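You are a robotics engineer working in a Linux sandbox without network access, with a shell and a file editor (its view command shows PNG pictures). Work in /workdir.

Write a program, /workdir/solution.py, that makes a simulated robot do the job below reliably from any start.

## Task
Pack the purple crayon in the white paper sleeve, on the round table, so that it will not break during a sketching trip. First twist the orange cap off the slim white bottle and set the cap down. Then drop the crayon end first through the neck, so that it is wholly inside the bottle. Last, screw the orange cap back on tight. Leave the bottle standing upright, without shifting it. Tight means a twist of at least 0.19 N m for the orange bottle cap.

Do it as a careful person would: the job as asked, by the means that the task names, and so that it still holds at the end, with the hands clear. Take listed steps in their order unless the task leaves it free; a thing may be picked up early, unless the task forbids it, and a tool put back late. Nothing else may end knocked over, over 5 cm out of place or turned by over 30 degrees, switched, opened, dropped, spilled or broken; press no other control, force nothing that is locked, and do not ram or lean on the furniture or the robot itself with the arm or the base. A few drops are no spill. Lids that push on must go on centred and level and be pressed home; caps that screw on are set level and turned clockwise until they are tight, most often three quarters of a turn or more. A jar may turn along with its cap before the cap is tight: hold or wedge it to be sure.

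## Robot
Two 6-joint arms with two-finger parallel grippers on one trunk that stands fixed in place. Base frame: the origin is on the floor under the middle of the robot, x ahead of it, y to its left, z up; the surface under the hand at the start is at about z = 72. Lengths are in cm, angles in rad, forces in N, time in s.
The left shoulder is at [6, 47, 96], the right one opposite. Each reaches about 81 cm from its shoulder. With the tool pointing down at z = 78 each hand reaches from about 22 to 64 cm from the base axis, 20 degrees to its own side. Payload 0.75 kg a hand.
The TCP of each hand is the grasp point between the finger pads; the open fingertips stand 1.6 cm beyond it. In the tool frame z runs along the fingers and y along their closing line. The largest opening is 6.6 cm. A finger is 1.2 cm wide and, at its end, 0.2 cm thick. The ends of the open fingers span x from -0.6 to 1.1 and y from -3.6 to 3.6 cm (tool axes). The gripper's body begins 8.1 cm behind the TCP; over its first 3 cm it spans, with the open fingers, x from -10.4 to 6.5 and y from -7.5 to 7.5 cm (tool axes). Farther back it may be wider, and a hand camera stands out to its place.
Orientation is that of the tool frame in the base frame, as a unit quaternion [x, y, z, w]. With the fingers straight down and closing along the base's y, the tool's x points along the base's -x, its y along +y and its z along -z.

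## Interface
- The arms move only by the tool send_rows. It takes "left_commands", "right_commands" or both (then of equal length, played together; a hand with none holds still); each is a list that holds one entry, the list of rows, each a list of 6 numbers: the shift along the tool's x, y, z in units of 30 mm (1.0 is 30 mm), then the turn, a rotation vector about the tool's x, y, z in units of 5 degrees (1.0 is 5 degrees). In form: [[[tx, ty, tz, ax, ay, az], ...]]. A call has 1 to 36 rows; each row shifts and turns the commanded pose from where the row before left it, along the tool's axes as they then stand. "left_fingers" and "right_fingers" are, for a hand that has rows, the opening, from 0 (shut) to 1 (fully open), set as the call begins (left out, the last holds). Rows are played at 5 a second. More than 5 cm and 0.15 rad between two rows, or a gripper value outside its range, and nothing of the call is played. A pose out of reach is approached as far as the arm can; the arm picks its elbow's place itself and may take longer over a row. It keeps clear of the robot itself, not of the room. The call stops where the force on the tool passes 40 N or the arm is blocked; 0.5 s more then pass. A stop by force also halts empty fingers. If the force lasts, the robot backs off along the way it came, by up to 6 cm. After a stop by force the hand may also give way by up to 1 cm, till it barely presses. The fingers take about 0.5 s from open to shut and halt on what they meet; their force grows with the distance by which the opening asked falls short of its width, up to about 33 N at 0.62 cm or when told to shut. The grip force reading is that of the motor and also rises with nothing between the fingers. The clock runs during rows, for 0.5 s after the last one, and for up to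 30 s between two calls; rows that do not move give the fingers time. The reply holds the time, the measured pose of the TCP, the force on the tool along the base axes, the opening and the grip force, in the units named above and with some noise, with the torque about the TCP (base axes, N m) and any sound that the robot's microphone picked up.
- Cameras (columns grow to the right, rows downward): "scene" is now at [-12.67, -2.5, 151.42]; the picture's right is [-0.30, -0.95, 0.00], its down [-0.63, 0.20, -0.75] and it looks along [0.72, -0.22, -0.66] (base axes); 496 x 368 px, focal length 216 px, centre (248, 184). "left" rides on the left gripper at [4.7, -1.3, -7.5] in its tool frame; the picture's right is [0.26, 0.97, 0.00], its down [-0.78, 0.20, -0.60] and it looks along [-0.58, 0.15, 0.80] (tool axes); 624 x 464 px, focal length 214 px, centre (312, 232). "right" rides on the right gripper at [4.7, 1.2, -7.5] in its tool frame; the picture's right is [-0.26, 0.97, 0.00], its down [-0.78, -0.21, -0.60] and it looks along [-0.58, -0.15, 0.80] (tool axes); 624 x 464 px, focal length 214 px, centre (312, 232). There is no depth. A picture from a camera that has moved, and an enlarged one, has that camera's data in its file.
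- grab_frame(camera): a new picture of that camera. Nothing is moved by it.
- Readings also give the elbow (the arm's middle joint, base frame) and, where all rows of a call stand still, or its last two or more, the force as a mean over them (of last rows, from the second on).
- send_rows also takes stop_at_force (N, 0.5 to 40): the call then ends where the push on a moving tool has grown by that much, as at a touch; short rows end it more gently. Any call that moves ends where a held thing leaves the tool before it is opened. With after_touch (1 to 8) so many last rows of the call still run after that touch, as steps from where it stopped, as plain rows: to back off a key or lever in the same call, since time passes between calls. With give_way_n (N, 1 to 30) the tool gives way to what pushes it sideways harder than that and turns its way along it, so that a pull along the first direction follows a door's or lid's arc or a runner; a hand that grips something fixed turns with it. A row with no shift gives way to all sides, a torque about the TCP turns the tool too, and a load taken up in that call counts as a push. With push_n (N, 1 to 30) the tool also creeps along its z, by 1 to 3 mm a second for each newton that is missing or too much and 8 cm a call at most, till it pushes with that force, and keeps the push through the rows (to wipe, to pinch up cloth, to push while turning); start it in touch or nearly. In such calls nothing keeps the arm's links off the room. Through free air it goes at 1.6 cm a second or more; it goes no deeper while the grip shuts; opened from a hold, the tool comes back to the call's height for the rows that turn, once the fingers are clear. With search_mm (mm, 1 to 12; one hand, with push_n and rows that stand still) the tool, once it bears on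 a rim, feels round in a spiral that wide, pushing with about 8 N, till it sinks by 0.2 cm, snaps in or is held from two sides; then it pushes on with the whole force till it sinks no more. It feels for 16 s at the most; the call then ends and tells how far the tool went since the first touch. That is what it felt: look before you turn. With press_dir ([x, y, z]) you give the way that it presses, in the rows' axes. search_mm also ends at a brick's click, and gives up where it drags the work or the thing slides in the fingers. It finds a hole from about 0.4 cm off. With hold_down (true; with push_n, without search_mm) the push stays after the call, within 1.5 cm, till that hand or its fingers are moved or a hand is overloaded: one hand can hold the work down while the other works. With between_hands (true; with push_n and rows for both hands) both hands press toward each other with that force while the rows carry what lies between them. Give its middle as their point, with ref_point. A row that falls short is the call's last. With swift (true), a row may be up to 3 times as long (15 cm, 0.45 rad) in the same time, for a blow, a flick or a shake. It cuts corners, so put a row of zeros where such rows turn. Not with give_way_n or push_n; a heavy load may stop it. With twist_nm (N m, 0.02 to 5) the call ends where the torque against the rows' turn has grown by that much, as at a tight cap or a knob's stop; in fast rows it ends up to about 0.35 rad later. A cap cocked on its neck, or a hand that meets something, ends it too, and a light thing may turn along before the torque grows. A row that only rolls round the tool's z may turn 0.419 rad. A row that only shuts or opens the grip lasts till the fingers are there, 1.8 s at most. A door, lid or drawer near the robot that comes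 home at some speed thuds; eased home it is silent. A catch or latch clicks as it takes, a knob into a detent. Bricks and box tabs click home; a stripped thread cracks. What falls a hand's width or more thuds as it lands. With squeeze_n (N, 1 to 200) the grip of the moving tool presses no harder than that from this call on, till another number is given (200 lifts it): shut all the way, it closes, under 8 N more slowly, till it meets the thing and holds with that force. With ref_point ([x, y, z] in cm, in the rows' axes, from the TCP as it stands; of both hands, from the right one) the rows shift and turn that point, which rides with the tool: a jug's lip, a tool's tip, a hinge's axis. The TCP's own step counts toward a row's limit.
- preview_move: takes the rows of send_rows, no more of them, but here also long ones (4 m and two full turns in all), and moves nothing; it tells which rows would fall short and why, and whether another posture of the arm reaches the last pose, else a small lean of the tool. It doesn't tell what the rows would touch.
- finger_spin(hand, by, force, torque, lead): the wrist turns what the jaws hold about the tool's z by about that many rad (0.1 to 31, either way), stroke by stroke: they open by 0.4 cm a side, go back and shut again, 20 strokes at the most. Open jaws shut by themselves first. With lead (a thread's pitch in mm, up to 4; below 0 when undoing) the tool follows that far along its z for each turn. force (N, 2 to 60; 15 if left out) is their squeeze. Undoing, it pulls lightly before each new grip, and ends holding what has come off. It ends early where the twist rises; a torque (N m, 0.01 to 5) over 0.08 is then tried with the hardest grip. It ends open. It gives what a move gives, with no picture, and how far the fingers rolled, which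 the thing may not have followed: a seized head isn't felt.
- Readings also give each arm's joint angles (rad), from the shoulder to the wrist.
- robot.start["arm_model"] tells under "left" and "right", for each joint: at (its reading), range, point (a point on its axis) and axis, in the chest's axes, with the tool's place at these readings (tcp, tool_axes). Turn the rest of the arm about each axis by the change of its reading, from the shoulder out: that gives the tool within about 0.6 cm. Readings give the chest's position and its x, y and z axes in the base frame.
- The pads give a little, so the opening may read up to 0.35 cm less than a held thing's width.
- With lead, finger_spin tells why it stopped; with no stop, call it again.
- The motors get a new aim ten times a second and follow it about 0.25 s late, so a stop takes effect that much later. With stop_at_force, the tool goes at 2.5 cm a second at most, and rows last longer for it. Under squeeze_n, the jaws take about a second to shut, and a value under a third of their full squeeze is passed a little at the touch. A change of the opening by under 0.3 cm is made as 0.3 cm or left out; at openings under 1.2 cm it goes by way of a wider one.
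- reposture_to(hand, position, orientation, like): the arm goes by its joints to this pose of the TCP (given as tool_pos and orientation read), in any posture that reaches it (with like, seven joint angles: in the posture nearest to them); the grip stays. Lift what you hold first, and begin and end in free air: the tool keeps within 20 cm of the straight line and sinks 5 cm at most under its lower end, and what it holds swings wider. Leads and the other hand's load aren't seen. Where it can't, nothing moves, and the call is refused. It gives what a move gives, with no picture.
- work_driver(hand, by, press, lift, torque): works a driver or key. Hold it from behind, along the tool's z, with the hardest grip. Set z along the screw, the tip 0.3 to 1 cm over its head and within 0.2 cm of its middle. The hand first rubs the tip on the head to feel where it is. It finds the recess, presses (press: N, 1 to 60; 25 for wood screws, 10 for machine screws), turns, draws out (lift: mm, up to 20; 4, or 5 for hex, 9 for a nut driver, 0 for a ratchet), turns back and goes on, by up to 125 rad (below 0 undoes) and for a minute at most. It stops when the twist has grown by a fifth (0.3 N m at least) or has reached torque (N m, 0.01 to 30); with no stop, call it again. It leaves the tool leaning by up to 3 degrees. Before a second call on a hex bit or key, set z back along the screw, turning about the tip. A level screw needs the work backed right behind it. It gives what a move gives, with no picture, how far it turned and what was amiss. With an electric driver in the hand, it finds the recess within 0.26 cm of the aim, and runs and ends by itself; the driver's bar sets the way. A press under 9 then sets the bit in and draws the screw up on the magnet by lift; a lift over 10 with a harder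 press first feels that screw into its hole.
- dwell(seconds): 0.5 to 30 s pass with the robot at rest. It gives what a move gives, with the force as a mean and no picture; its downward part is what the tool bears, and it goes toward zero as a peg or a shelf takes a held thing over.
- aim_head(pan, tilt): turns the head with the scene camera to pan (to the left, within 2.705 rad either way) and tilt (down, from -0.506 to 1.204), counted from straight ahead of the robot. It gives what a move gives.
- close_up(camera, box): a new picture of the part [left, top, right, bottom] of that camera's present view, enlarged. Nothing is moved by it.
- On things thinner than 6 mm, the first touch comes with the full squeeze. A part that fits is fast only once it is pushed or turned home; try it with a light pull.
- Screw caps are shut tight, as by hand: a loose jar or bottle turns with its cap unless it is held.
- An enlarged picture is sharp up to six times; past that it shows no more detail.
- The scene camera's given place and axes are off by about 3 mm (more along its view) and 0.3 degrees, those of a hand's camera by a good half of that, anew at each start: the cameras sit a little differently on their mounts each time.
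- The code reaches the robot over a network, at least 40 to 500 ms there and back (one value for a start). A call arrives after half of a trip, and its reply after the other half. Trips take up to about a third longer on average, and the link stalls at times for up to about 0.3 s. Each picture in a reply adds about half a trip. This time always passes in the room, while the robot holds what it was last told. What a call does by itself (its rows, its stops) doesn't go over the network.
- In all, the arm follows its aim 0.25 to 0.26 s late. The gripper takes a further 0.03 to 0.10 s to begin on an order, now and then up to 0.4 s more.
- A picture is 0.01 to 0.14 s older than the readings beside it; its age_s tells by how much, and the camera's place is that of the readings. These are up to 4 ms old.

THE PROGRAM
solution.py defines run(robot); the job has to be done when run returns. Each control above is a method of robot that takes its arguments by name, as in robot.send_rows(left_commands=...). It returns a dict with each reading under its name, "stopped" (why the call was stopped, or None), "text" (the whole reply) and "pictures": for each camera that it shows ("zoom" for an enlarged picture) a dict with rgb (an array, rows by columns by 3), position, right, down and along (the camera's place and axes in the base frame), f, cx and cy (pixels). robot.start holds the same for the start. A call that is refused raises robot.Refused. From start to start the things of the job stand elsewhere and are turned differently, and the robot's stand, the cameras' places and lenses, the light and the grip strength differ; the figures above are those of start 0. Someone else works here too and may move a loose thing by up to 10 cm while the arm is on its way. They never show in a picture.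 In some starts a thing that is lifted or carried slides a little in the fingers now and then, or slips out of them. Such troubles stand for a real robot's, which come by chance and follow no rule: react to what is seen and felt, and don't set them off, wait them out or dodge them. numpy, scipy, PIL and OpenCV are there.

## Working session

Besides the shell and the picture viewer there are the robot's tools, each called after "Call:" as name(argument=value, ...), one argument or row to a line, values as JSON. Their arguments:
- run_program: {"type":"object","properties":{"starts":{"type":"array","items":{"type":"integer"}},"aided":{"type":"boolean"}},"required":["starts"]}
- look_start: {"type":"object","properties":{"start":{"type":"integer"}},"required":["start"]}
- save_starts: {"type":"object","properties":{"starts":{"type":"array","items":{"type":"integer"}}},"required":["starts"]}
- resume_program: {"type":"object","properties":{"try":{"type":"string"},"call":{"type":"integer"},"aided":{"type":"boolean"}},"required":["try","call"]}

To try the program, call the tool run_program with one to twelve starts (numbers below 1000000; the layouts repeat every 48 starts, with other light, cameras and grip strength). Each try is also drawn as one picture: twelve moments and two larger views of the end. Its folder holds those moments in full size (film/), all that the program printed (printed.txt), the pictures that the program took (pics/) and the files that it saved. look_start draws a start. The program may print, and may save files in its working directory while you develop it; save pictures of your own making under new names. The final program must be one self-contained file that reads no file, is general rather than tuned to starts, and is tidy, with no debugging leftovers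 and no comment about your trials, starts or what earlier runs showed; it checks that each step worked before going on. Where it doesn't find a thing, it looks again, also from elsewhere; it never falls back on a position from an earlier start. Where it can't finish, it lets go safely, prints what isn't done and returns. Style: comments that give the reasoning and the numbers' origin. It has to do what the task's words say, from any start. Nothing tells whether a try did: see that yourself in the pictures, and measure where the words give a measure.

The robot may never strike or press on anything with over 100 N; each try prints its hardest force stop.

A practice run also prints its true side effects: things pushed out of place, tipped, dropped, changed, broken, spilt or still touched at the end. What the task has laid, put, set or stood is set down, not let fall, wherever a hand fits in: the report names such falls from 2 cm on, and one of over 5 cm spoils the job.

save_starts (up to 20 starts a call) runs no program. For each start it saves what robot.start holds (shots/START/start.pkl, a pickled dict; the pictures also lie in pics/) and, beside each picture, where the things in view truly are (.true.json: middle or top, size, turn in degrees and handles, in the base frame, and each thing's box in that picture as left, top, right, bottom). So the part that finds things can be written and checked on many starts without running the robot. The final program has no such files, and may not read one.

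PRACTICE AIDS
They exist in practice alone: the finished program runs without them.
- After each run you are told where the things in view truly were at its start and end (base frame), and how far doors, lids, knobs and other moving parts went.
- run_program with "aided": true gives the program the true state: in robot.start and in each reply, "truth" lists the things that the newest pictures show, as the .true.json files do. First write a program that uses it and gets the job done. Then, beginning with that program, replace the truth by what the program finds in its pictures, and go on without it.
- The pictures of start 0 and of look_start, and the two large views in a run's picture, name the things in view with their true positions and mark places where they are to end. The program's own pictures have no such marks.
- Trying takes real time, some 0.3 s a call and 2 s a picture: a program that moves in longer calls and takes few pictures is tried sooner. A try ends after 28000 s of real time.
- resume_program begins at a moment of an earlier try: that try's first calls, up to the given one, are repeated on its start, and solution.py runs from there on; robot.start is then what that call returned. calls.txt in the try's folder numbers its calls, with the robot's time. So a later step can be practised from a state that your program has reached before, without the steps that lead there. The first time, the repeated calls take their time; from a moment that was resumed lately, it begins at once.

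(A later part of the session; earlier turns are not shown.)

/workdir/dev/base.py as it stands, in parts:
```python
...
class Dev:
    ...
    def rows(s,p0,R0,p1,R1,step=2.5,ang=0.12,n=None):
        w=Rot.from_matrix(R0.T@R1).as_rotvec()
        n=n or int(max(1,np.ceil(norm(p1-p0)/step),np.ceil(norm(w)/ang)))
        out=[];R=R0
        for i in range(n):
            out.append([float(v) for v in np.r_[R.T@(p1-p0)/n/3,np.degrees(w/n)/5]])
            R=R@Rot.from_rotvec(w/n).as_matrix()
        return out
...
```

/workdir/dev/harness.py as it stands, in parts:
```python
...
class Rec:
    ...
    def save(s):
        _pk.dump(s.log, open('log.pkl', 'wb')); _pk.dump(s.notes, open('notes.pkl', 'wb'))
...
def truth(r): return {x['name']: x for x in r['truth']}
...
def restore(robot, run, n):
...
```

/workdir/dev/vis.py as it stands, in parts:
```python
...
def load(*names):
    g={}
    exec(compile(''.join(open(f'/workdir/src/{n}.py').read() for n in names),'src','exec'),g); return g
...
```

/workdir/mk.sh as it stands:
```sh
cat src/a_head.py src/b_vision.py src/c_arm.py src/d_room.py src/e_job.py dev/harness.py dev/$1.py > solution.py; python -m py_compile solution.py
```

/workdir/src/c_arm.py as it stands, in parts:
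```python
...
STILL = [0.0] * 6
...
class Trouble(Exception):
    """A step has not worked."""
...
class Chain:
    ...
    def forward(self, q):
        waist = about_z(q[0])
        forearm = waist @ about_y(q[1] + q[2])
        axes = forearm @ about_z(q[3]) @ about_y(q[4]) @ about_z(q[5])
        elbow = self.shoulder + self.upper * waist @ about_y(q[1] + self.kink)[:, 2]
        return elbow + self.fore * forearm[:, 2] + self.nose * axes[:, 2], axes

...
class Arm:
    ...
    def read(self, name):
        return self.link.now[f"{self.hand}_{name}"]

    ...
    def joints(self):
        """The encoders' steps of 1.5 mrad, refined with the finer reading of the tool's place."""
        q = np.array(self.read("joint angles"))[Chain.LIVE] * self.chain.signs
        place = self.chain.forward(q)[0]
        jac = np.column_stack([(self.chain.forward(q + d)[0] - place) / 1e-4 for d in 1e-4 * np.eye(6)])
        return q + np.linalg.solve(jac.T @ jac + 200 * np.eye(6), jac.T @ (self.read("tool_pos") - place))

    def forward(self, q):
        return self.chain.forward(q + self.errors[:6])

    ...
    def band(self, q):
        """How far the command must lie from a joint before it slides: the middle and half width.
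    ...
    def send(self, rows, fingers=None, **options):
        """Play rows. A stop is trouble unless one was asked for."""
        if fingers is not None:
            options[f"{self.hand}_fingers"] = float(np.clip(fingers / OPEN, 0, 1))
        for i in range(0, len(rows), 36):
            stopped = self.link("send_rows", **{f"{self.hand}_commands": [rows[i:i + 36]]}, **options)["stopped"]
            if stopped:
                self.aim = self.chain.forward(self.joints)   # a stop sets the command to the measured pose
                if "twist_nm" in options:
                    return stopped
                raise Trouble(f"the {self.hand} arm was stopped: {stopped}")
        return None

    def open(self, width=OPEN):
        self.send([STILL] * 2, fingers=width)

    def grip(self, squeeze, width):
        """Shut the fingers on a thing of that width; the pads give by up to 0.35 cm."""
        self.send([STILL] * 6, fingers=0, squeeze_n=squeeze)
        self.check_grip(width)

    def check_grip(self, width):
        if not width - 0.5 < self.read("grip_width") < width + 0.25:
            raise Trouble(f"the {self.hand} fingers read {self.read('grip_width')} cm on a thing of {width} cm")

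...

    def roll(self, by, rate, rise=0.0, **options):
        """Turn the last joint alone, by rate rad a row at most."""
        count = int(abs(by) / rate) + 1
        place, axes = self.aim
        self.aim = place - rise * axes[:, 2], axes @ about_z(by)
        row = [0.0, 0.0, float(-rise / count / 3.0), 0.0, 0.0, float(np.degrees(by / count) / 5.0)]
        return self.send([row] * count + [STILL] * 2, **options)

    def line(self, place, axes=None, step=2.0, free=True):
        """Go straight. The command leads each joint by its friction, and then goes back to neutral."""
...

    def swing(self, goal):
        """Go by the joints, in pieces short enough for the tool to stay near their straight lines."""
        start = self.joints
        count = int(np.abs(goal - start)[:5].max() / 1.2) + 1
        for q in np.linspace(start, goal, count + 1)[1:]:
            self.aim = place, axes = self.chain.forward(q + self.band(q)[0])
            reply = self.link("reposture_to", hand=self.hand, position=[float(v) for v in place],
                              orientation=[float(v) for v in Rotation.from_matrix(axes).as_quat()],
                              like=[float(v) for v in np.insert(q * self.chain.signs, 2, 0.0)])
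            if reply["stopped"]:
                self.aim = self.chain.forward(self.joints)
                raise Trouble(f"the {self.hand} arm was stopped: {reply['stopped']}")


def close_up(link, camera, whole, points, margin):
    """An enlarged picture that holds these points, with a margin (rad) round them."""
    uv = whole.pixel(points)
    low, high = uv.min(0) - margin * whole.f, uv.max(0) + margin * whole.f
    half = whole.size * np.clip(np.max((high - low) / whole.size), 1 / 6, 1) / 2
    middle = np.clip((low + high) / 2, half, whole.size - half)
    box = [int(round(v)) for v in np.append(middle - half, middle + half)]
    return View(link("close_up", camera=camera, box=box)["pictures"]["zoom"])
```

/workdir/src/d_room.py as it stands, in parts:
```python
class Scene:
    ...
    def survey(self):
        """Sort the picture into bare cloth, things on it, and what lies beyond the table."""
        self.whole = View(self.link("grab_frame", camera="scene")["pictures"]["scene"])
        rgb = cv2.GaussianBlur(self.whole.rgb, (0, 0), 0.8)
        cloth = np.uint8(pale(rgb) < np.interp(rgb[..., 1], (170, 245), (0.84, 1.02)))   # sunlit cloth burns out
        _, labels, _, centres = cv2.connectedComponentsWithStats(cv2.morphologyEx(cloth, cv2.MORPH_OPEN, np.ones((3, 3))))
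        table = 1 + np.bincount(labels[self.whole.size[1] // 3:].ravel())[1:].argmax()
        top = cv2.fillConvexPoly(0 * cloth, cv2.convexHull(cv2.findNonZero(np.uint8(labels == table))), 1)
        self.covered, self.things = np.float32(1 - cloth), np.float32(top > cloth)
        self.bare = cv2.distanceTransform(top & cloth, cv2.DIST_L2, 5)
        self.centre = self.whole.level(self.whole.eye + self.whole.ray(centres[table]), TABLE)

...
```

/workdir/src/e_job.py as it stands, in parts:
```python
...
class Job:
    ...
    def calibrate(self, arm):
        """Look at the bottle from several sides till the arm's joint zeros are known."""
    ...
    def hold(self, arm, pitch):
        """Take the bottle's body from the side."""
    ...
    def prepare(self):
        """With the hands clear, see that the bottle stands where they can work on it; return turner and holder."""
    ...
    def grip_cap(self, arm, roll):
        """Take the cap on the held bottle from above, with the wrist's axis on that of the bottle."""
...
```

Call:
run_program(
  starts=[13,20],
  aided=true,
)

```text
start 13: the program ran to its end; ended at 90 s after 60 calls; force stops 0; side effects: none; picture: runs/016_start13/film.png
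truly, at the start (base frame, cm): empty varnish bottle middle [41.5, -10.8, 79.5], turned -142.0 degrees; crayon middle [48.8, 3.0, 72.4], turned -17.0 degrees; orange bottle cap middle [41.5, -10.8, 86.6], turned -142.0 degrees
truly, at the end (base frame, cm): empty varnish bottle middle [41.5, -10.8, 79.5], turned -142.0 degrees; crayon middle [48.8, 3.0, 72.4], turned -17.0 degrees; white bottle cap middle [33.5, -43.6, 73.1], turned -135.0 degrees; orange bottle cap middle [41.5, -10.8, 86.6], turned -142.0 degrees; water tub middle [43.3, -62.5, 78.2], turned -153.0 degrees; wide orange flat paintbrush middle [69.0, 14.6, 83.9], turned -107.0 degrees; capped round paintbrush middle [71.9, 6.4, 85.7], turned -147.0 degrees; narrow white paintbrush middle [65.7, 7.6, 79.2], turned -157.0 degrees; black round paintbrush middle [70.6, 4.9, 84.4], turned -153.0 degrees; dark flat paintbrush middle [70.5, 13.2, 83.5], turned -115.0 degrees; fine round paintbrush middle [70.8, 6.0, 83.2], turned -130.0 degrees; small dark flat paintbrush middle [70.0, 12.4, 81.7], turned -114.0 degrees; wide white paintbrush middle [68.7, 7.6, 79.3], turned -138.0 degrees; brown round paintbrush middle [71.2, 6.4, 82.8], turned -130.0 degrees; medium flat paintbrush middle [70.7, 11.4, 82.1], turned -99.0 degrees; orange round paintbrush middle [72.1, 8.5, 84.0], turned -142.0 degrees
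 [0.58 0.29 1.66 0.42 1.05 1.12] lift 0.15 crowd 3
  sight right (array([ 0.01,  0.03, -0.03]), array([ 0.1, -0.3]), array([0.84, 0.62])) 0.7 [ 0.7  0.1 -0.1 -1.5 -0.4 -1.6] [ 0.05  0.02 -0.13]
  travel right [ 0.96  0.35  1.53 -0.36  1.11 -1.1 ] lift 0.15 crowd 7
  sight right (array([-0.05, -0.09, -0.04]), array([-0.1,  0. ]), array([0.83, 0.59])) 0.2 [ 0.7  0.2 -0.2 -1.5 -0.4 -1.6] [ 0.07 -0.02 -0.16]
  travel right [ 0.45  0.31  1.54  0.42  1.26 -0.67] lift 0.3 crowd 5
  sight right (array([-0.03,  0.02,  0.04]), array([-0. , -0.4]), array([1., 1.])) 1.0 [ 0.7  0.3 -0.1 -1.5 -0.5 -1.5] [ 0.08 -0.01 -0.21]
  travel right [ 0.73 -0.08  2.31  0.13  0.29 -0.11] lift 0 crowd 0
  sight right (array([-0.13, -0.1 ,  0.02]), array([-0.3, -0.3]), array([1.  , 0.98])) 0.7 [ 0.7  0.3 -0.2 -1.5 -0.4 -1.5] [ 0.06 -0.02 -0.2 ]
  travel right [ 0.45 -0.53  2.13  0.03  1.55  0.03] lift 0 crowd 5
    locate 2 (array([ 41.62, -10.81,  72.  ]), array([1., 1.]))
  travel left [-0.99  0.75  0.74 -0.01  1.39  0.02] lift 0.45 crowd 100
  sight left (array([ 0.34,  0.66, -0.13]), array([-1.1, -1.7]), array([1.  , 0.99])) 0.3 [ 0.3 -0.1  0.2 -1.7 -0.9 -0.6] [0.05 0.01 0.01]
  travel left [-0.77  0.85  0.62 -0.36  1.51  0.48] lift 0.45 crowd 72
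  sight left (array([-0.03,  0.  , -0.21]), array([ 0.5, -0.4]), array([1., 1.])) 0.4 [ 0.6 -0.1  0.3 -2.1 -0.9  1.1] [ 0.05  0.01 -0.01]
  travel left [-1.17  0.92  0.56  0.39  1.37  1.26] lift 0.45 crowd 65
  sight left (array([ 0.2 , -0.05,  0.1 ]), array([ 0., -0.]), array([0.82, 0.65])) 0.4 [ 0.6 -0.2  0.7 -2.1 -1.2  1. ] [-0.03 -0.05 -0.08]
  travel left [-0.88  0.89  0.63 -0.31  1.39 -1.29] lift 0.45 crowd 68
  sight left (array([ 0.12, -0.11, -0.03]), array([ 0.2, -0.4]), array([0.81, 0.63])) 0.9 [ 0.6 -0.5  1.2 -2.2 -1.5  1.3] [-0.03  0.02 -0.07]
  travel left [-1.25  0.77  0.73  0.42  1.46 -0.48] lift 0 crowd 2
  sight left (array([ 0.03, -0.08,  0.08]), array([-0.2, -0.2]), array([1., 1.])) 0.6 [ 0.7 -0.6  1.5 -2.2 -1.7  1.3] [-0.01  0.03 -0.07]
  travel left [-1.    0.43  1.59  0.    0.52  0.03] lift 0.45 crowd 76
  sight left (array([-0.21,  0.23, -0.09]), array([-0.1,  0. ]), array([1.  , 0.98])) 0.5 [ 0.7 -0.2  0.6 -2.3 -1.1  1.3] [ 0.    0.04 -0.08]
  travel left [-0.48 -0.52  2.12  0.04  1.56 -0.02] lift 0.45 crowd 84
    locate 2 (array([ 41.62, -10.81,  72.  ]), array([1., 1.]))
  travel left [-1.03  0.86  1.85  0.04 -1.04 -0.02] lift 0.45 crowd 104
TROUBLE reposture_to was refused: it found no way there; nothing moved

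start 20: the program ran to its end; ended at 95 s after 71 calls; force stops 0; side effects: none; picture: runs/016_start20/film.png
truly, at the start (base frame, cm): empty varnish bottle middle [55.9, -9.8, 79.5], turned 86.0 degrees; crayon middle [36.1, -5.4, 72.4], turned -148.0 degrees; orange bottle cap middle [55.9, -9.8, 86.6], turned 86.0 degrees; white bottle cap middle [33.5, -43.6, 73.1], turned -135.0 degrees
truly, at the end (base frame, cm): empty varnish bottle middle [50.1, -12.6, 79.5], turned 87.0 degrees; crayon middle [36.1, -5.4, 72.4], turned -148.0 degrees; white bottle cap middle [33.5, -43.6, 73.1], turned -135.0 degrees; orange bottle cap middle [50.1, -12.6, 86.6], turned 87.0 degrees; water tub middle [43.3, -62.5, 78.2], turned -153.0 degrees; capped round paintbrush middle [71.9, 6.4, 85.7], turned -147.0 degrees; wide orange flat paintbrush middle [69.0, 14.6, 83.9], turned -107.0 degrees; black round paintbrush middle [70.6, 4.9, 84.4], turned -153.0 degrees; dark flat paintbrush middle [70.5, 13.2, 83.5], turned -115.0 degrees; narrow white paintbrush middle [65.7, 7.6, 79.2], turned -157.0 degrees; fine round paintbrush middle [70.8, 6.0, 83.2], turned -130.0 degrees; orange round paintbrush middle [72.1, 8.5, 84.0], turned -142.0 degrees; brown round paintbrush middle [71.2, 6.4, 82.8], turned -130.0 degrees; medium flat paintbrush middle [70.7, 11.4, 82.1], turned -99.0 degrees; small dark flat paintbrush middle [70.0, 12.4, 81.7], turned -114.0 degrees; wide white paintbrush middle [68.7, 7.6, 79.3], turned -138.0 degrees
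truly, parts that move: charcoal box tray slides from 0 (shut) to 82 (open) mm: 0 at the start, 0 to 0 on the way, 0 at the end
, array([1.  , 0.98]))
    settle right [-0.09 -0.09 -0.09] [-0.09  0.1  -0.13]
#31 hold right t 40.2 pos [55.94 -9.81 81.3 ] F [-9.2, -5.5, 5.0] M [-0.04, 0.08, -0.02] w 2.81 33.0 q [0.623, 0.852, 0.0, 1.695, 0.028, -0.682, 0.009]
   truth [('empty ', [55.9, -9.8, 79.5], 86.0, 0), ('orange', [55.9, -9.7, 86.6], 86.0, 0), ('crayon', [36.1, -5.4, 72.4], -148.0, 0)]
    lower 0.5 [0.23 0.18 0.01] [-3.1, -1.3, 1.7]
    lower 1.0 [ 0.36  0.25 -0.02] [-3.9, -3.6, 4.2]
    locate 2 (array([ 50.22, -12.61,  72.  ]), array([1.  , 0.54]))
#37 carried right t 48.9 pos [ 50.3  -12.56  81.28] F [-3.9, -3.6, 4.2] M [0.04, 0.02, 0.05] w 2.81 33.3 q [0.644, 0.766, 0.0, 1.963, 0.035, -0.887, 0.005]
   truth [('empty ', [50.3, -12.5, 79.5], 87.0, 1), ('orange', [50.4, -12.4, 86.6], 87.0, 1), ('crayon', [36.1, -5.4, 72.4], -148.0, 0)]
  travel right [ 0.45 -0.52  2.11  0.03  1.57  0.01] lift 0.45 crowd 10
    locate 2 (array([ 50.22, -12.61,  72.  ]), array([1., 1.]))
  travel left [-0.91  0.76  0.71 -0.01  1.27  0.02] lift 0.45 crowd 97
  sight left (array([-0.28, -1.72,  1.47]), array([-1.2,  3.8]), array([1.  , 0.99])) 1.7 [ 0.2  0.6 -0.5  1.5  2.9 -0.6] [-0.19  0.   -0.  ]
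  travel left [-0.68  0.85  0.6  -0.43  1.34  0.46] lift 0 crowd 1
  sight left (array([-0.23,  0.18,  0.1 ]), array([-0. ,  0.5]), array([1.  , 0.97])) 1.3 [ 0.2  0.5 -0.2  1.5  2.5 -0.6] [-0.26  0.04 -0.06]
  travel left [-1.08  0.91  0.57  0.37  1.15  1.22] lift 0 crowd 5
  sight left (array([-0.39,  0.01,  0.  ]), array([-0.7,  0.7]), array([0.9 , 0.85])) 1.9 [ 0.4  1.1 -1.5  1.1  3.4  0.4] [-0.18  0.25  0.02]
  travel left [-0.79  0.89  0.66 -0.41  1.14 -1.22] lift 0 crowd 7
  sight left (array([-0.17,  0.37, -0.11]), array([-0.3,  1. ]), array([0.9 , 0.82])) 3.1 [ 0.3  1.6 -2.4  1.3  3.9 -0.1] [-0.16  0.05  0.02]
  travel left [-1.16  0.76  0.76  0.38  1.26 -0.44] lift 0 crowd 5
  sight left (array([-0.02,  0.17,  0.21]), array([-0.4,  0.5]), array([1.  , 0.99])) 1.3 [ 0.4  1.7 -2.5  1.2  3.9  0.3] [-0.17  0.05 -0.05]
  travel left [-0.92  0.59  1.3  -0.04  0.57  0.03] lift 0 crowd 2
  sight left (array([ 0.18, -0.15,  0.15]), array([-0.3,  0.3]), array([0.98, 0.98])) 0.9 [ 0.4  1.2 -1.5  1.2  3.3  0.1] [-0.19  0.03 -0.01]
  travel left [-0.47 -0.54  2.15 -0.02  1.48 -0.  ] lift 0.45 crowd 94
    locate 2 (array([ 50.21, -12.61,  72.  ]), array([1., 1.]))
  travel left [-0.94  0.94  1.59 -0.02 -0.92 -0.  ] lift 0.45 crowd 67
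TROUBLE reposture_to was refused: it found no way there; nothing moved
```

```bash
cd /workdir; tail -3 runs/016_start13/calls.txt | cut -c1-400; python - <<'E'
import pickle,numpy as np
np.set_printoptions(precision=2,suppress=True,linewidth=200)
for r in ('016_start13','016_start20'):
    log=pickle.load(open(f'runs/{r}/log.pkl','rb'))
    for l in log[-4:]:
        if l[0]=='reposture_to': print(np.array(l[2]['like']),np.array(l[2]['position']),l[3]['left_joint angles'],l[3]['time_s'])
E
```

```text
57 84.9 s reposture_to
58 87.0 s reposture_to
59 89.0 s reposture_to
[ 0.47 -0.98  0.    2.11 -0.03  1.56  0.01] [ 19.21  41.11 112.59] [0.459, -0.96, 0.0, 2.117, -0.03, 1.559, 0.003] 84.9
[ 0.65 -0.5   0.    2.03 -0.03  0.69  0.01] [ 35.53  25.11 115.  ] [0.646, -0.506, 0.0, 2.033, -0.033, 0.703, 0.009] 87.0
[ 0.84 -0.05  0.    1.94 -0.04 -0.17  0.02] [ 41.09   7.66 114.88] [0.838, -0.054, 0.0, 1.943, -0.031, -0.161, 0.009] 89.0
[ 0.47 -1.    0.    2.16  0.02  1.48 -0.  ] [ 19.37  39.73 112.24] [0.469, -0.986, 0.0, 2.143, 0.021, 1.485, 0.002] 90.8
[ 0.63 -0.49  0.    1.96  0.02  0.68  0.  ] [ 36.35  24.75 118.23] [0.627, -0.499, 0.0, 1.962, 0.014, 0.695, 0.007] 92.6
[ 0.78 -0.    0.    1.77  0.02 -0.12  0.  ] [ 45.05   8.3  119.75] [0.778, -0.014, 0.0, 1.777, 0.037, -0.108, -0.01] 94.4
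```

```bash
cd /workdir; cat >> dev/harness.py <<'E'
import builtins as _bi
_dbg = open('dbg.txt', 'w') if __name__ != 'builtins' else None
def print(*a, **k):
    _bi.print(*[str(x).replace('array', '').replace('np.float64', '') for x in a], **k, file=_dbg, flush=True)
E
cat > dev/e13.py <<'E'

def run(robot):
    robot=Rec(robot)
    link,L,R=restore(robot,'016_start13',59)
    q0=L.joints; print(q0)
    def go(q,like=True):
        place,axes=L.chain.forward(np.array(q))
        k=dict(hand='left',position=[float(v) for v in place],orientation=[float(v) for v in Rotation.from_matrix(axes).as_quat()])
        if like: k['like']=[float(v) for v in np.insert(np.array(q)*L.chain.signs,2,0.)]
        try: r=link('reposture_to',**k); print(q,place,'ok',L.joints,r['time_s']); return True
        except Trouble as t: print(q,place,t)
    for q in ([-1.03,0.41,1.85,0.04,-1.04,-0.02],[-1.03,0.41,1.85,0.0,-1.04,0],[-1.03,0.41,1.85,0.0,-0.9,0],[-1.03,0.41,1.85,0.0,-0.7,0],[-1.03,0.41,1.85,0.0,-0.5,0],[-1.03,0.41,1.85,0.0,-0.8,0],[-1.03,0.41,1.85,0.0,-1.04,0],[-1.03,0.7,1.85,0.0,-1.04,0],[-1.03,0.7,1.85,0.0,-1.2,0],[-1.03,0.7,1.85,0.0,-1.4,0]): go(q)
E
sh mk.sh e13
```

```text
(no output)
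```

Call:
resume_program(
  try="016_start13",
  call=59,
  aided=true,
)

```text
start 13: the program ran to its end; ended at 100 s after 10 calls; force stops 0; side effects: none; picture: runs/017_start13/film.png
truly, at the start (base frame, cm): empty varnish bottle middle [41.5, -10.8, 79.5], turned -142.0 degrees; crayon middle [48.8, 3.0, 72.4], turned -17.0 degrees; orange bottle cap middle [41.5, -10.8, 86.6], turned -142.0 degrees
truly, at the end (base frame, cm): empty varnish bottle middle [41.5, -10.8, 79.5], turned -142.0 degrees; crayon middle [48.8, 3.0, 72.4], turned -17.0 degrees; orange bottle cap middle [41.5, -10.8, 86.6], turned -142.0 degrees; white bottle cap middle [33.5, -43.6, 73.1], turned -135.0 degrees; narrow white paintbrush middle [65.7, 7.6, 79.2], turned -157.0 degrees; black round paintbrush middle [70.6, 4.9, 84.4], turned -153.0 degrees; wide white paintbrush middle [68.7, 7.6, 79.3], turned -138.0 degrees; fine round paintbrush middle [70.8, 6.0, 83.2], turned -130.0 degrees; capped round paintbrush middle [71.9, 6.4, 85.7], turned -147.0 degrees; brown round paintbrush middle [71.2, 6.4, 82.8], turned -130.0 degrees; red brush pot middle [66.7, 9.0, 77.0], turned -135.0 degrees; wide orange flat paintbrush middle [69.0, 14.6, 83.9], turned -107.0 degrees; orange round paintbrush middle [72.1, 8.5, 84.0], turned -142.0 degrees; small dark flat paintbrush middle [70.0, 12.4, 81.7], turned -114.0 degrees; dark flat paintbrush middle [70.5, 13.2, 83.5], turned -115.0 degrees; medium flat paintbrush middle [70.7, 11.4, 82.1], turned -99.0 degrees
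```

```bash
cd /workdir; cat runs/017*/dbg.txt
```

```text
[-0.84 -0.05  1.94  0.03 -0.16 -0.01]
[-1.03, 0.41, 1.85, 0.04, -1.04, -0.02] [ 35.96  -4.19 108.9 ] reposture_to was refused: it found no way there; nothing moved
[-1.03, 0.41, 1.85, 0.0, -1.04, 0] [ 36.55  -3.84 108.91] reposture_to was refused: it found no way there; nothing moved
[-1.03, 0.41, 1.85, 0.0, -0.9, 0] [ 36.95  -4.5  106.23] reposture_to was refused: it found no way there; nothing moved
[-1.03, 0.41, 1.85, 0.0, -0.7, 0] [ 37.18  -4.88 102.27] ok [-1.03  0.41  1.87  0.   -0.69  0.  ] 91.9
[-1.03, 0.41, 1.85, 0.0, -0.5, 0] [37.   -4.58 98.29] ok [-1.03  0.42  1.86  0.01 -0.51 -0.01] 93.3
[-1.03, 0.41, 1.85, 0.0, -0.8, 0] [ 37.12  -4.78 104.26] ok [-1.03  0.42  1.86 -0.   -0.78  0.  ] 94.7
[-1.03, 0.41, 1.85, 0.0, -1.04, 0] [ 36.55  -3.84 108.91] ok [-1.03  0.42  1.86 -0.   -1.02  0.  ] 96.0
[-1.03, 0.7, 1.85, 0.0, -1.04, 0] [37.18 -4.89 91.41] ok [-1.03  0.7   1.86 -0.   -1.04  0.  ] 97.5
[-1.03, 0.7, 1.85, 0.0, -1.2, 0] [36.95 -4.5  94.57] ok [-1.03  0.71  1.86 -0.   -1.18  0.  ] 98.8
[-1.03, 0.7, 1.85, 0.0, -1.4, 0] [36.3  -3.42 98.35] ok [-1.03  0.71  1.86 -0.   -1.39  0.  ] 100.1
```

```bash
cd /workdir; python - <<'E'
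s=open('src/c_arm.py').read()
a=s.index('    def swing(self, goal):'); b=s.index('def close_up(')
s=s[:a]+'''    def swing(self, goal):
        """Go by the joints. Long swings may be refused; shorter pieces of them are not."""
        start, stride, left = self.joints, 1.5, True
        while left:
            left = int(np.abs(goal - start)[:5].max() / stride)
            q = start + (goal - start) / (left + 1)
            place, axes = self.chain.forward(q + self.band(q)[0])
            try:
                stopped = self.link("reposture_to", hand=self.hand, position=[float(v) for v in place],
                                    orientation=[float(v) for v in Rotation.from_matrix(axes).as_quat()],
                                    like=[float(v) for v in np.insert(q * self.chain.signs, 2, 0.0)])["stopped"]
            except Trouble:
                print('   refused', start.round(2), q.round(2))  # dbg
                stride, left = np.abs(q - start)[:5].max() * 0.6, True
                if stride < 0.1:
                    raise
                continue
            start, self.aim = q, (place, axes)
            if stopped:
                self.halt(stopped)

'''+'\n'+s[b:]
s=s.replace('''            if stopped:
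                self.aim = self.chain.forward(self.joints)   # a stop sets the command to the measured pose
                if "twist_nm" in options:
                    return stopped
                raise Trouble(f"the {self.hand} arm was stopped: {stopped}")
        return None
''','''            if stopped:
                self.halt(stopped)

    def halt(self, why):
        self.aim = self.chain.forward(self.joints)   # a stop sets the command to the measured pose
        raise Trouble(f"the {self.hand} arm was stopped: {why}")
''').replace('''        """Play rows. A stop is trouble unless one was asked for."""\n''','')
s=s.replace("def roll(self, by, rate, rise=0.0, **options):","def roll(self, by, rate, rise=0.0):").replace("return self.send([row] * count + [STILL] * 2, **options)","self.send([row] * count + [STILL] * 2)")
open('src/c_arm.py','w').write(s)
s=open('src/d_room.py').read()
s=s.replace("np.float32(top > cloth)","np.float32(cv2.erode(top, np.ones((29, 29))) > cloth)")
open('src/d_room.py','w').write(s)
E
sh mk.sh e12
```

```text
(no output)
```

Call:
run_program(
  starts=[13,20],
  aided=true,
)

```text
start 13: the program ran to its end; ended at 160 s after 93 calls; force stops 0; side effects: none; picture: runs/018_start13/film.png
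truly, at the start (base frame, cm): empty varnish bottle middle [41.5, -10.8, 79.5], turned -142.0 degrees; crayon middle [48.8, 3.0, 72.4], turned -17.0 degrees; orange bottle cap middle [41.5, -10.8, 86.6], turned -142.0 degrees
truly, at the end (base frame, cm): empty varnish bottle middle [41.2, -10.3, 79.5], turned -125.0 degrees; crayon middle [48.8, 3.0, 72.4], turned -17.0 degrees; white bottle cap middle [33.5, -43.6, 73.1], turned -135.0 degrees; water tub middle [43.3, -62.5, 78.2], turned -153.0 degrees; orange bottle cap middle [49.1, -22.7, 73.2], turned -41.0 degrees

start 20: the program ran to its end; ended at 92 s after 65 calls; force stops 0; side effects: varnish bottle is still touched; picture: runs/018_start20/film.png
truly, at the start (base frame, cm): empty varnish bottle middle [55.9, -9.8, 79.5], turned 86.0 degrees; crayon middle [36.1, -5.4, 72.4], turned -148.0 degrees; orange bottle cap middle [55.9, -9.8, 86.6], turned 86.0 degrees; white bottle cap middle [33.5, -43.6, 73.1], turned -135.0 degrees
truly, at the end (base frame, cm): empty varnish bottle middle [49.9, -12.7, 79.5], turned 87.0 degrees; crayon middle [36.1, -5.4, 72.4], turned -148.0 degrees; orange bottle cap middle [49.8, -12.7, 86.6], turned 87.0 degrees; dark putty eraser middle [72.5, -6.4, 72.9]; narrow white paintbrush middle [65.7, 7.6, 79.2], turned -157.0 degrees; linseed oil bottle middle [76.3, -16.3, 79.1], turned -170.0 degrees; black round paintbrush middle [70.6, 4.9, 84.4], turned -153.0 degrees; wide white paintbrush middle [68.7, 7.6, 79.3], turned -138.0 degrees; fine round paintbrush middle [70.8, 6.0, 83.2], turned -130.0 degrees; red brush pot middle [66.7, 9.0, 77.0], turned -135.0 degrees; brown round paintbrush middle [71.2, 6.4, 82.8], turned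 -130.0 degrees; capped round paintbrush middle [71.9, 6.4, 85.7], turned -147.0 degrees; orange round paintbrush middle [72.1, 8.5, 84.0], turned -142.0 degrees; medium flat paintbrush middle [70.7, 11.4, 82.1], turned -99.0 degrees; small dark flat paintbrush middle [70.0, 12.4, 81.7], turned -114.0 degrees; white bottle cap middle [33.5, -43.6, 73.1], turned -135.0 degrees
truly, parts that move: charcoal box tray slides from 0 (shut) to 82 (open) mm: 0 at the start, 0 to 0 on the way, 0 at the end
```

```bash
cd /workdir; grep -v sight runs/018_start13/dbg.txt | cut -c1-220; grep -v 'sight\|travel' runs/018_start20/dbg.txt | tail -32| cut -c1-220
```

```text
  travel right [ 0.46 -0.52  2.13  0.    1.54  0.  ] lift 0 crowd 0
  travel left [-0.46 -0.52  2.13  0.    1.54  0.  ] lift 0 crowd 0
    locate 2 (([ 41.61, -10.81,  72.  ]), ([1., 1.]))
    locate 3 (([44.5 ,  4.35, 72.42]), ([0.78, 1.  , 1.  ]))
  travel right [ 0.76  0.31  1.49  0.    1.23 -0.03] lift 0 crowd 0
  travel right [ 1.06  0.26  1.59 -0.36  1.24  0.67] lift 0 crowd 5
  travel right [0.58 0.29 1.66 0.42 1.06 1.12] lift 0.15 crowd 3
  travel right [ 0.96  0.35  1.53 -0.36  1.11 -1.1 ] lift 0.15 crowd 7
  travel right [ 0.45  0.31  1.54  0.42  1.26 -0.67] lift 0.3 crowd 5
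  travel right [ 0.73 -0.08  2.31  0.13  0.29 -0.11] lift 0 crowd 0
  travel right [ 0.45 -0.53  2.13  0.03  1.55  0.03] lift 0 crowd 0
    locate 2 (([ 41.62, -10.81,  72.  ]), ([1., 1.]))
  travel left [-0.99  0.75  0.74 -0.01  1.39  0.02] lift 0.45 crowd 6
  travel left [-0.77  0.85  0.62 -0.36  1.51  0.48] lift 0.45 crowd 14
  travel left [-1.17  0.92  0.56  0.39  1.37  1.26] lift 0.45 crowd 14
  travel left [-0.88  0.89  0.63 -0.31  1.39 -1.29] lift 0.45 crowd 7
  travel left [-1.25  0.77  0.73  0.42  1.46 -0.47] lift 0 crowd 2
  travel left [-1.    0.43  1.58  0.    0.52  0.04] lift 0 crowd 0
  travel left [-0.48 -0.52  2.12  0.04  1.56 -0.02] lift 0.15 crowd 6
    locate 2 (([ 41.62, -10.81,  72.  ]), ([1., 1.]))
  travel left [-1.03  0.86  1.85  0.04 -1.04 -0.02] lift 0 crowd 1
    locate 2 (([ 41.62, -10.81,  72.  ]), ([1., 1.]))
    settle left [-0.15 -0.05 -0.14] [ 0.11  0.08 -0.24]
#60 hold left t 94.3 pos [ 41.63 -10.84  81.31] F [-2.7, 3.3, 2.0] M [0.32, 0.27, 0.1] w 2.7 32.4 q [1.031, 1.04, 0.0, 1.4, -0.035, -0.768, 0.019]
   truth [('empty ', [41.5, -10.8, 79.5], -142.0, 0), ('orange', [41.6, -10.8, 86.6], -142.0, 0), ('crayon', [48.8, 3.0, 72.4], -17.0, 0)]
  travel right [0.78 0.56 1.14 0.03 1.45 2.8 ] lift 0 crowd 0
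  see 2 (([0.08, 0.03, 0.09]), ([ 0.1,  0. , -0. ]), ([0.97, 0.56]))
    settle right [0.19 0.18 0.12] [ 0.35 -0.18  0.14]
  see 2 (([ 0.01, -0.1 ,  0.01]), ([-0.1,  0.2, -0. ]), ([0.97, 0.66]))
    settle right [ 0.   -0.06  0.18] [-0.03 -0.07 -0.  ]
#67 cap right t 105.5 pos [ 41.73 -10.91  87.6 ] F [1.3, 1.0, 0.0] M [-0.18, 0.31, 0.0] w 2.94 33.0 q [0.78, 0.618, 0.0, 1.269, 0.024, 1.264, 2.8]
   truth [('empty ', [41.6, -10.8, 79.6], -142.0, 0), ('orange', [41.6, -10.8, 86.7], -142.0, 0), ('crayon', [48.8, 3.0, 72.4], -17.0, 0)]
#68 broke right t 108.6 pos [ 41.57 -10.63  87.65] F [-5.1, -5.8, 0.3] M [0.29, -0.05, -0.08] w 2.94 33.2 q [0.782, 0.618, 0.0, 1.267, 0.033, 1.262, 2.002]
   truth [('empty ', [41.4, -10.5, 79.6], -125.0, 0), ('orange', [41.4, -10.5, 86.8], -96.0, 0), ('crayon', [48.8, 3.0, 72.4], -17.0, 0)]
#74 undone right t 124.6 pos [ 41.6  -10.62  87.81] F [10.3, 11.3, 2.4] M [-0.11, 0.26, -0.03] w 2.93 33.0 q [0.784, 0.614, 0.0, 1.265, 0.03, 1.264, -2.801]
   truth [('empty ', [41.3, -10.5, 79.5], -125.0, 1), ('orange', [41.4, -10.6, 87.0], -23.0, 1), ('crayon', [48.8, 3.0, 72.4], -17.0, 0)]
#76 lifted right t 127.3 pos [ 41.5 -10.7  88.5] F [6.6, 8.1, -0.9] M [-0.31, 0.18, 0.04] w 2.93 32.5 q [0.784, 0.609, 0.0, 1.253, 0.03, 1.292, -2.801]
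#76  left t 127.3 pos [ 41.57 -10.94  81.29] F [-0.1, -0.7, 0.7] M [0.12, 0.02, -0.03] w 2.56 27.6 q [1.031, 1.044, 0.0, 1.396, -0.037, -0.771, 0.017]
   truth [('empty ', [41.2, -10.5, 79.5], -125.0, 1), ('orange', [41.2, -10.7, 87.6], -22.0, 1), ('crayon', [48.8, 3.0, 72.4], -17.0, 0)]
  travel right [ 0.5   0.7   1.43  0.03  1.02 -2.8 ] lift 0.45 crowd 26
    lower 0.5 [0.09 0.07 0.16] [-2.9, -2.0, 7.2]
    lower 1.0 [0.27 0.19 0.14] [1.9, 0.9, 12.9]
  travel right [ 0.45 -0.53  2.13  0.03  1.55  0.03] lift 0 crowd 0
  travel left [-0.48 -0.52  2.12  0.04  1.56 -0.02] lift 0 crowd 2
    locate 2 (([ 41.34, -10.3 ,  72.  ]), ([0., 1.]))
    locate 2 (([ 41.34, -10.3 ,  72.  ]), ([1.  , 0.81]))
   truth [('empty ', [41.2, -10.3, 79.5], -125.0, 0), ('orange', [49.1, -22.7, 73.2], -41.0, 0), ('crayon', [48.8, 3.0, 72.4], -17.0, 0)]
    locate 2 (([55.98, -9.85, 72.  ]), ([1.  , 0.98]))
    locate 3 (([39.92, -3.04, 72.42]), ([0.6, 1. , 1. ]))
    locate 2 (([55.99, -9.84, 72.  ]), ([1.  , 0.98]))
    locate 2 (([55.99, -9.84, 72.  ]), ([1.  , 0.98]))
    settle right [-0.14 -0.01 -0.1 ] [-0.04  0.03  0.16]
#29 hold right t 39.3 pos [56.03 -9.98 81.35] F [-6.7, -4.6, 5.1] M [-0.18, 0.25, -0.01] w 2.81 32.6 q [0.621, 0.852, 0.0, 1.695, 0.038, -0.688, 0.005]
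   truth [('empty ', [56.0, -9.9, 79.5], 86.0, 1), ('orange', [56.1, -10.1, 86.6], 86.0, 1), ('crayon', [36.1, -5.4, 72.4], -148.0, 0)]
    lower 0.5 [ 0.15  0.23 -0.  ] [-3.8, -3.0, 5.4]
    lower 1.0 [ 0.24  0.32 -0.02] [-2.9, -1.0, 4.1]
    locate 2 (([ 50.14, -12.62,  72.  ]), ([1.  , 0.56]))
#35 carried right t 47.7 pos [ 50.27 -12.67  81.33] F [-2.9, -1.0, 4.1] M [0.03, -0.09, -0.09] w 2.81 33.0 q [0.642, 0.766, 0.0, 1.967, 0.031, -0.895, 0.007]
   truth [('empty ', [50.2, -12.6, 79.5], 87.0, 2), ('orange', [50.5, -12.5, 86.6], 87.0, 2), ('crayon', [36.1, -5.4, 72.4], -148.0, 0)]
    locate 2 (([ 50.04, -12.63,  72.  ]), ([1., 1.]))
    locate 2 (([ 50.05, -12.62,  72.  ]), ([1., 1.]))
    locate 2 (([ 50.05, -12.62,  72.  ]), ([1., 1.]))
    settle left [ 0.12 -0.03  0.31] [ 0.07 -0.15  0.08]
TROUBLE the left fingers read 2.5 cm on a thing of 3.0 cm
```

```bash
cd /workdir; python - <<'E'
import pickle,numpy as np
log=pickle.load(open('runs/007_start13/log.pkl','rb'))
last=None
for i,l in enumerate(log):
    r=l[3]
    if 'left_grip_width' in r and r['left_grip_width']<6 and i<66: print(i,l[0],{k:v for k,v in l[2].items() if 'commands' not in k},r['left_grip_width'],r['left_grip_force'],r['right_moment'][2],r['right_joint angles'][6])
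    for t in r.get('truth',[]) or []:
        if t['name'].startswith('empty') and t['yaw']!=last: last=t['yaw']; print(i,'yaw',last)
E
```

```text
0 yaw -142.0
21 send_rows {'squeeze_n': 30, 'left_fingers': 0.0} 2.71 33.1 0.01 -0.002
24 send_rows {} 2.71 33.1 0.02 -0.021
25 send_rows {} 2.71 33.0 -0.05 -0.019
26 send_rows {} 2.71 33.1 -0.05 -0.017
27 send_rows {} 2.71 32.9 0.05 -0.017
29 send_rows {} 2.71 33.1 0.0 -0.023
30 send_rows {} 2.71 33.1 -0.02 -0.023
33 send_rows {'right_fingers': 0.6818181818181819} 2.71 32.3 -0.05 2.803
35 send_rows {'squeeze_n': 30, 'right_fingers': 0.0} 2.71 33.2 -0.01 2.803
36 send_rows {} 2.7 33.2 -0.4 2.731
36 yaw -141.0
37 send_rows {} 2.7 32.8 -0.34 2.625
38 send_rows {} 2.7 32.9 -0.25 2.52
39 send_rows {} 2.7 33.4 -0.06 2.302
40 send_rows {} 2.7 32.9 -0.08 1.803
41 send_rows {} 2.7 32.9 -0.08 1.011
43 send_rows {} 2.7 33.4 0.0 0.206
45 send_rows {} 2.7 33.1 -0.05 -0.798
47 send_rows {} 2.7 32.9 -0.12 -1.789
49 send_rows {} 2.7 33.0 -0.01 -2.793
51 send_rows {'right_fingers': 0.6818181818181819} 2.7 32.5 -0.06 -2.794
53 send_rows {'right_fingers': 0.6818181818181819} 2.7 33.0 0.11 2.789
55 send_rows {'squeeze_n': 30, 'right_fingers': 0.0} 2.7 33.3 -0.03 2.796
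56 send_rows {} 2.7 33.1 -0.03 2.7
57 send_rows {} 2.7 33.4 -0.03 2.602
58 send_rows {} 2.7 33.0 -0.04 2.499
59 send_rows {} 2.7 32.5 -0.07 2.302
60 send_rows {} 2.7 33.0 -0.02 1.796
61 send_rows {} 2.7 32.6 -0.07 1.002
63 send_rows {} 2.7 33.0 -0.04 0.199
65 send_rows {} 2.7 33.0 -0.03 -0.799
67 yaw -142.0
```

```bash
cd /workdir; cat > dev/e14.py <<'E'

def run(robot):
    robot=Rec(robot)
    try:
        job=Job(robot); turner,holder=job.prepare(); job.calibrate(turner); job.calibrate(holder)
        job.hold(holder,5)
        job.grip_cap(turner,0)
        P,A=holder.pose
        def test(tag):
            out=[]
            for i in range(8):
                turner.roll(0.08,0.1); job.link('grab_frame',camera='scene') if i in(3,7) else 0
                T=truth(job.link.now); out.append((turner.read('moment')[2],T['empty varnish bottle']['yaw'],T['orange bottle cap']['yaw']) if i in (3,7) else turner.read('moment')[2])
            print(tag,holder.read('grip_width'),holder.read('grip_force'),turner.read('grip_force'),out)
        test('base')
        for depth,sq in ((0,200),(0.9,200),(-0.8,200),(1.8,200)):
            turner.open(4.5); holder.open(4.5); holder.line(P+depth*A[:,2],A); holder.send([STILL]*6,fingers=0,squeeze_n=sq); turner.roll(-turner.joints[5],0.4); turner.grip(200,3.1)
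            test((depth,sq))
    except Trouble as t: print('TROUBLE',t)
    finally: robot.save()
E
sed -i 's/if not width - 0.5 < self.read/if not 0.7 * width - 0.1 < self.read/' src/c_arm.py; sh mk.sh e14
```

```text
(no output)
```

Call:
run_program(
  starts=[13,26],
  aided=true,
)

```text
start 13: the program ran to its end; ended at 219 s after 143 calls; force stops 0; side effects: varnish bottle is still touched; varnish bottle/cap is still touched; picture: runs/019_start13/film.png
truly, at the start (base frame, cm): empty varnish bottle middle [41.5, -10.8, 79.5], turned -142.0 degrees; crayon middle [48.8, 3.0, 72.4], turned -17.0 degrees; orange bottle cap middle [41.5, -10.8, 86.6], turned -142.0 degrees
truly, at the end (base frame, cm): empty varnish bottle middle [40.0, -9.1, 79.7], turned 91.0 degrees; crayon middle [48.8, 3.0, 72.4], turned -17.0 degrees; orange bottle cap middle [40.3, -10.1, 86.8], turned 90.0 degrees; narrow white paintbrush middle [65.7, 7.6, 79.2], turned -157.0 degrees; dark putty eraser middle [72.5, -6.4, 72.9]; white bottle cap middle [33.5, -43.6, 73.1], turned -135.0 degrees; wide white paintbrush middle [68.7, 7.6, 79.3], turned -138.0 degrees; black round paintbrush middle [70.6, 4.9, 84.4], turned -153.0 degrees; red brush pot middle [66.7, 9.0, 77.0], turned -135.0 degrees; fine round paintbrush middle [70.8, 6.0, 83.2], turned -130.0 degrees; brown round paintbrush middle [71.2, 6.4, 82.8], turned -130.0 degrees; linseed oil bottle middle [76.3, -16.3, 79.1], turned -170.0 degrees; capped round paintbrush middle [71.9, 6.4, 85.7], turned -147.0 degrees; orange round paintbrush middle [72.1, 8.5, 84.0], turned -142.0 degrees; medium flat paintbrush middle [70.7, 11.4, 82.1], turned -99.0 degrees; small dark flat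 paintbrush middle [70.0, 12.4, 81.7], turned -114.0 degrees

start 26: the program ran to its end; ended at 48 s after 40 calls; force stops 1, the hardest at 40 N; side effects: none; picture: runs/019_start26/film.png
truly, at the start (base frame, cm): empty varnish bottle middle [50.2, -17.0, 79.5], turned 134.0 degrees; crayon middle [36.4, -11.0, 72.4], turned 130.0 degrees; orange bottle cap middle [50.2, -17.0, 86.6], turned 134.0 degrees; white bottle cap middle [30.0, -47.1, 73.1], turned -135.0 degrees; narrow white paintbrush middle [62.2, 4.0, 79.2], turned -157.0 degrees; tube cap middle [58.2, -52.6, 73.1], turned 130.0 degrees; paint tube middle [54.6, -55.6, 72.7], turned 130.0 degrees; water tub middle [39.7, -66.0, 78.2], turned -153.0 degrees; wide orange flat paintbrush middle [65.4, 11.1, 83.9], turned -107.0 degrees; black round paintbrush middle [67.0, 1.4, 84.4], turned -153.0 degrees; paint tube middle [65.2, -46.0, 72.7], turned 131.0 degrees; tube cap middle [59.8, -54.3, 73.1], turned 130.0 degrees; capped round paintbrush middle [68.4, 2.9, 85.7], turned -147.0 degrees; wide white paintbrush middle [65.2, 4.1, 79.3], turned -138.0 degrees; paint tube middle [56.2, -57.4, 72.7], turned 130.0 degrees; dark flat paintbrush middle [66.9, 9.7, 83.5], turned -115.0 degrees
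truly, at the end (base frame, cm): empty varnish bottle middle [50.2, -17.0, 79.5], turned 134.0 degrees; crayon middle [36.4, -11.0, 72.4], turned 130.0 degrees; orange bottle cap middle [50.2, -17.0, 86.6], turned 134.0 degrees; black round paintbrush middle [67.0, 1.4, 84.4], turned -153.0 degrees; capped round paintbrush middle [68.4, 2.9, 85.7], turned -147.0 degrees; narrow white paintbrush middle [62.2, 4.0, 79.2], turned -157.0 degrees; fine round paintbrush middle [67.3, 2.5, 83.2], turned -130.0 degrees; white bottle cap middle [30.0, -47.1, 73.1], turned -135.0 degrees; wide white paintbrush middle [65.2, 4.1, 79.3], turned -138.0 degrees; brown round paintbrush middle [67.7, 2.9, 82.8], turned -130.0 degrees; orange round paintbrush middle [68.5, 5.0, 84.0], turned -142.0 degrees; wide orange flat paintbrush middle [65.4, 11.1, 83.9], turned -107.0 degrees; dark flat paintbrush middle [66.9, 9.7, 83.5], turned -115.0 degrees; medium flat paintbrush middle [67.2, 7.9, 82.1], turned -99.0 degrees; small dark flat paintbrush middle [66.5, 8.9, 81.7], turned -114.0 degrees; red brush pot middle [63.2, 5.5, 77.0], turned -135.0 degrees
truly, parts that move: charcoal box tray slides from 0 (shut) to 82 (open) mm: 0 at the start, 0 to 0 on the way, 0 at the end
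```

```bash
cd /workdir; for r in runs/019*; do grep -v 'sight\|travel\|locate' $r/dbg.txt | tail -14| cut -c1-220; done
```

```text
    settle left [-0.06 -0.02 -0.08] [ 0.2  -0.09 -0.02]
#60 hold left t 94.6 pos [ 41.61 -10.88  81.26] F [-2.7, 4.9, 3.6] M [0.33, 0.15, -0.07] w 2.71 32.7 q [1.031, 1.044, 0.0, 1.398, -0.035, -0.77, 0.017]
   truth [('empty ', [41.5, -10.8, 79.5], -142.0, 0), ('orange', [41.5, -10.8, 86.6], -142.0, 0), ('crayon', [48.8, 3.0, 72.4], -17.0, 0)]
  see 2 (([ 0.05, -0.09,  0.12]), ([ 0. ,  0.2, -0. ]), ([0.97, 0.72]))
    settle right [0.18 0.2  0.12] [ 0.19 -0.16 -0.  ]
  see 2 (([-0.  ,  0.02, -0.01]), ([ 0.,  0., -0.]), ([0.82, 0.71]))
    settle right [0.07 0.02 0.19] [ 0.11 -0.07 -0.06]
#69 cap right t 108.3 pos [ 41.75 -10.77  87.6 ] F [0.2, -0.2, 0.3] M [0.31, -0.13, 0.03] w 2.98 33.3 q [0.782, 0.62, 0.0, 1.264, 0.023, 1.264, -0.002]
   truth [('empty ', [41.5, -10.9, 79.6], -142.0, 1), ('orange', [41.5, -10.8, 86.7], -142.0, 1), ('crayon', [48.8, 3.0, 72.4], -17.0, 0)]
base 2.53 26.7 33.2 [0.19, 0.41, 0.3, (0.45, -157.0, -158.0), 0.34, 0.43, 0.47, (0.49, -170.0, -171.0)]
(0, 200) 2.42 32.4 32.9 [0.43, 0.45, 0.27, (0.35, -177.0, -177.0), 0.44, 0.46, 0.37, (0.44, 165.0, 165.0)]
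(0.9, 200) 2.17 32.5 33.0 [0.35, 0.42, 0.41, (0.35, 156.0, 155.0), 0.46, 0.61, 0.36, (0.46, 139.0, 139.0)]
(-0.8, 200) 2.44 33.3 33.3 [0.34, 0.36, 0.46, (0.48, 128.0, 127.0), 0.47, 0.55, 0.32, (0.36, 116.0, 116.0)]
(1.8, 200) 1.87 30.8 33.0 [0.4, 0.44, 0.51, (0.44, 106.0, 105.0), 0.5, 0.63, 0.57, (0.34, 91.0, 90.0)]
  #40 reposture_to stopped (left hand): the force on the tool passed its limit at 40 N (the readings are from after the stop); the commanded pose is now the measured one ['stops so far: 1, the hardest at 40 N', 'stopped 
TROUBLE the left arm was stopped: stopped (left hand): the force on the tool passed its limit at 40 N (the readings are from after the stop); the commanded pose is now the measured one
```

```bash
cd /workdir; tail -9 runs/019_start26/dbg.txt | cut -c1-600; python - <<'E'
import pickle,numpy as np
np.set_printoptions(precision=2,suppress=True,linewidth=200)
log=pickle.load(open(f'runs/019_start26/log.pkl','rb'))
for l in log[-8:]:
    if l[0]=='reposture_to': print(np.array(l[2]['like']),np.array(l[2]['position']),l[3]['left_joint angles'],l[3]['left_tool_pos'],l[3]['time_s'],l[3]['left_contact_force'])
E
```

```text
  travel left [-0.71  0.81  0.71 -0.41  1.28  0.48] lift 0 crowd 1
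  sight left (([-0.13, -0.26,  0.01]), ([ 0.5, -0. ]), ([1.  , 0.99])) 0.7 [ 0.3 -0.6  0.9 -1.2 -1.5  0.1] [ 0.26 -0.02 -0.13]
  travel left [-1.11  0.87  0.69  0.47  1.07  1.13] lift 0 crowd 7
  sight left (([ 0.65, -0.09,  0.16]), ([-0.2, -0.7]), ([1.  , 0.99])) 1.1 [ 0.2 -1.5  2.8 -1.2 -2.5 -0.7] [ 0.13 -0.17 -0.26]
  travel left [-0.82  0.88  0.71 -0.42  1.09 -1.12] lift 0 crowd 7
  sight left (([ 0.02, -0.09, -0.08]), ([ 0.4, -0.5]), ([0.91, 0.95])) 0.9 [ 0.3 -2.   3.7 -1.3 -3.1 -0.3] [ 0.16 -0.1  -0.22]
  travel left [-1.18  0.9   0.5   0.42  1.41 -0.4 ] lift 0.45 crowd 15
  #40 reposture_to stopped (left hand): the force on the tool passed its limit at 40 N (the readings are from after the stop); the commanded pose is now the measured one ['stops so far: 1, the hardest at 40 N', 'stopped (left hand): the force on the tool passed its limit at 40 N (the readings are from after the stop); the commanded pose is now the measured one']
TROUBLE the left arm was stopped: stopped (left hand): the force on the tool passed its limit at 40 N (the readings are from after the stop); the commanded pose is now the measured one
[ 0.71  0.81  0.    0.71  0.41  1.28 -0.48] [48.71  0.65 98.94] [0.709, 0.824, 0.0, 0.686, 0.393, 1.286, -0.475] [48.81, 0.58, 96.6] 41.0 [12.7, -11.6, 2.3]
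[ 1.11  0.87  0.    0.69 -0.47  1.07 -1.13] [42.49 -9.27 97.74] [1.112, 0.85, 0.0, 0.695, -0.459, 1.073, -1.131] [42.39, -9.06, 96.64] 43.3 [-12.2, 25.7, -3.4]
[0.82 0.88 0.   0.71 0.42 1.09 1.12] [45.85 -6.21 95.97] [0.822, 0.867, 0.0, 0.693, 0.41, 1.1, 1.122] [45.71, -6.16, 95.02] 46.2 [-20.9, 20.5, -3.7]
[0.82 0.42 0.   0.69 0.41 1.1  1.12] [ 41.19  -1.28 125.27] [0.822, 0.716, 0.0, 0.705, 0.412, 1.094, 1.119] [45.29, -5.66, 104.51] 47.9 [-15.8, 16.9, -13.9]
```

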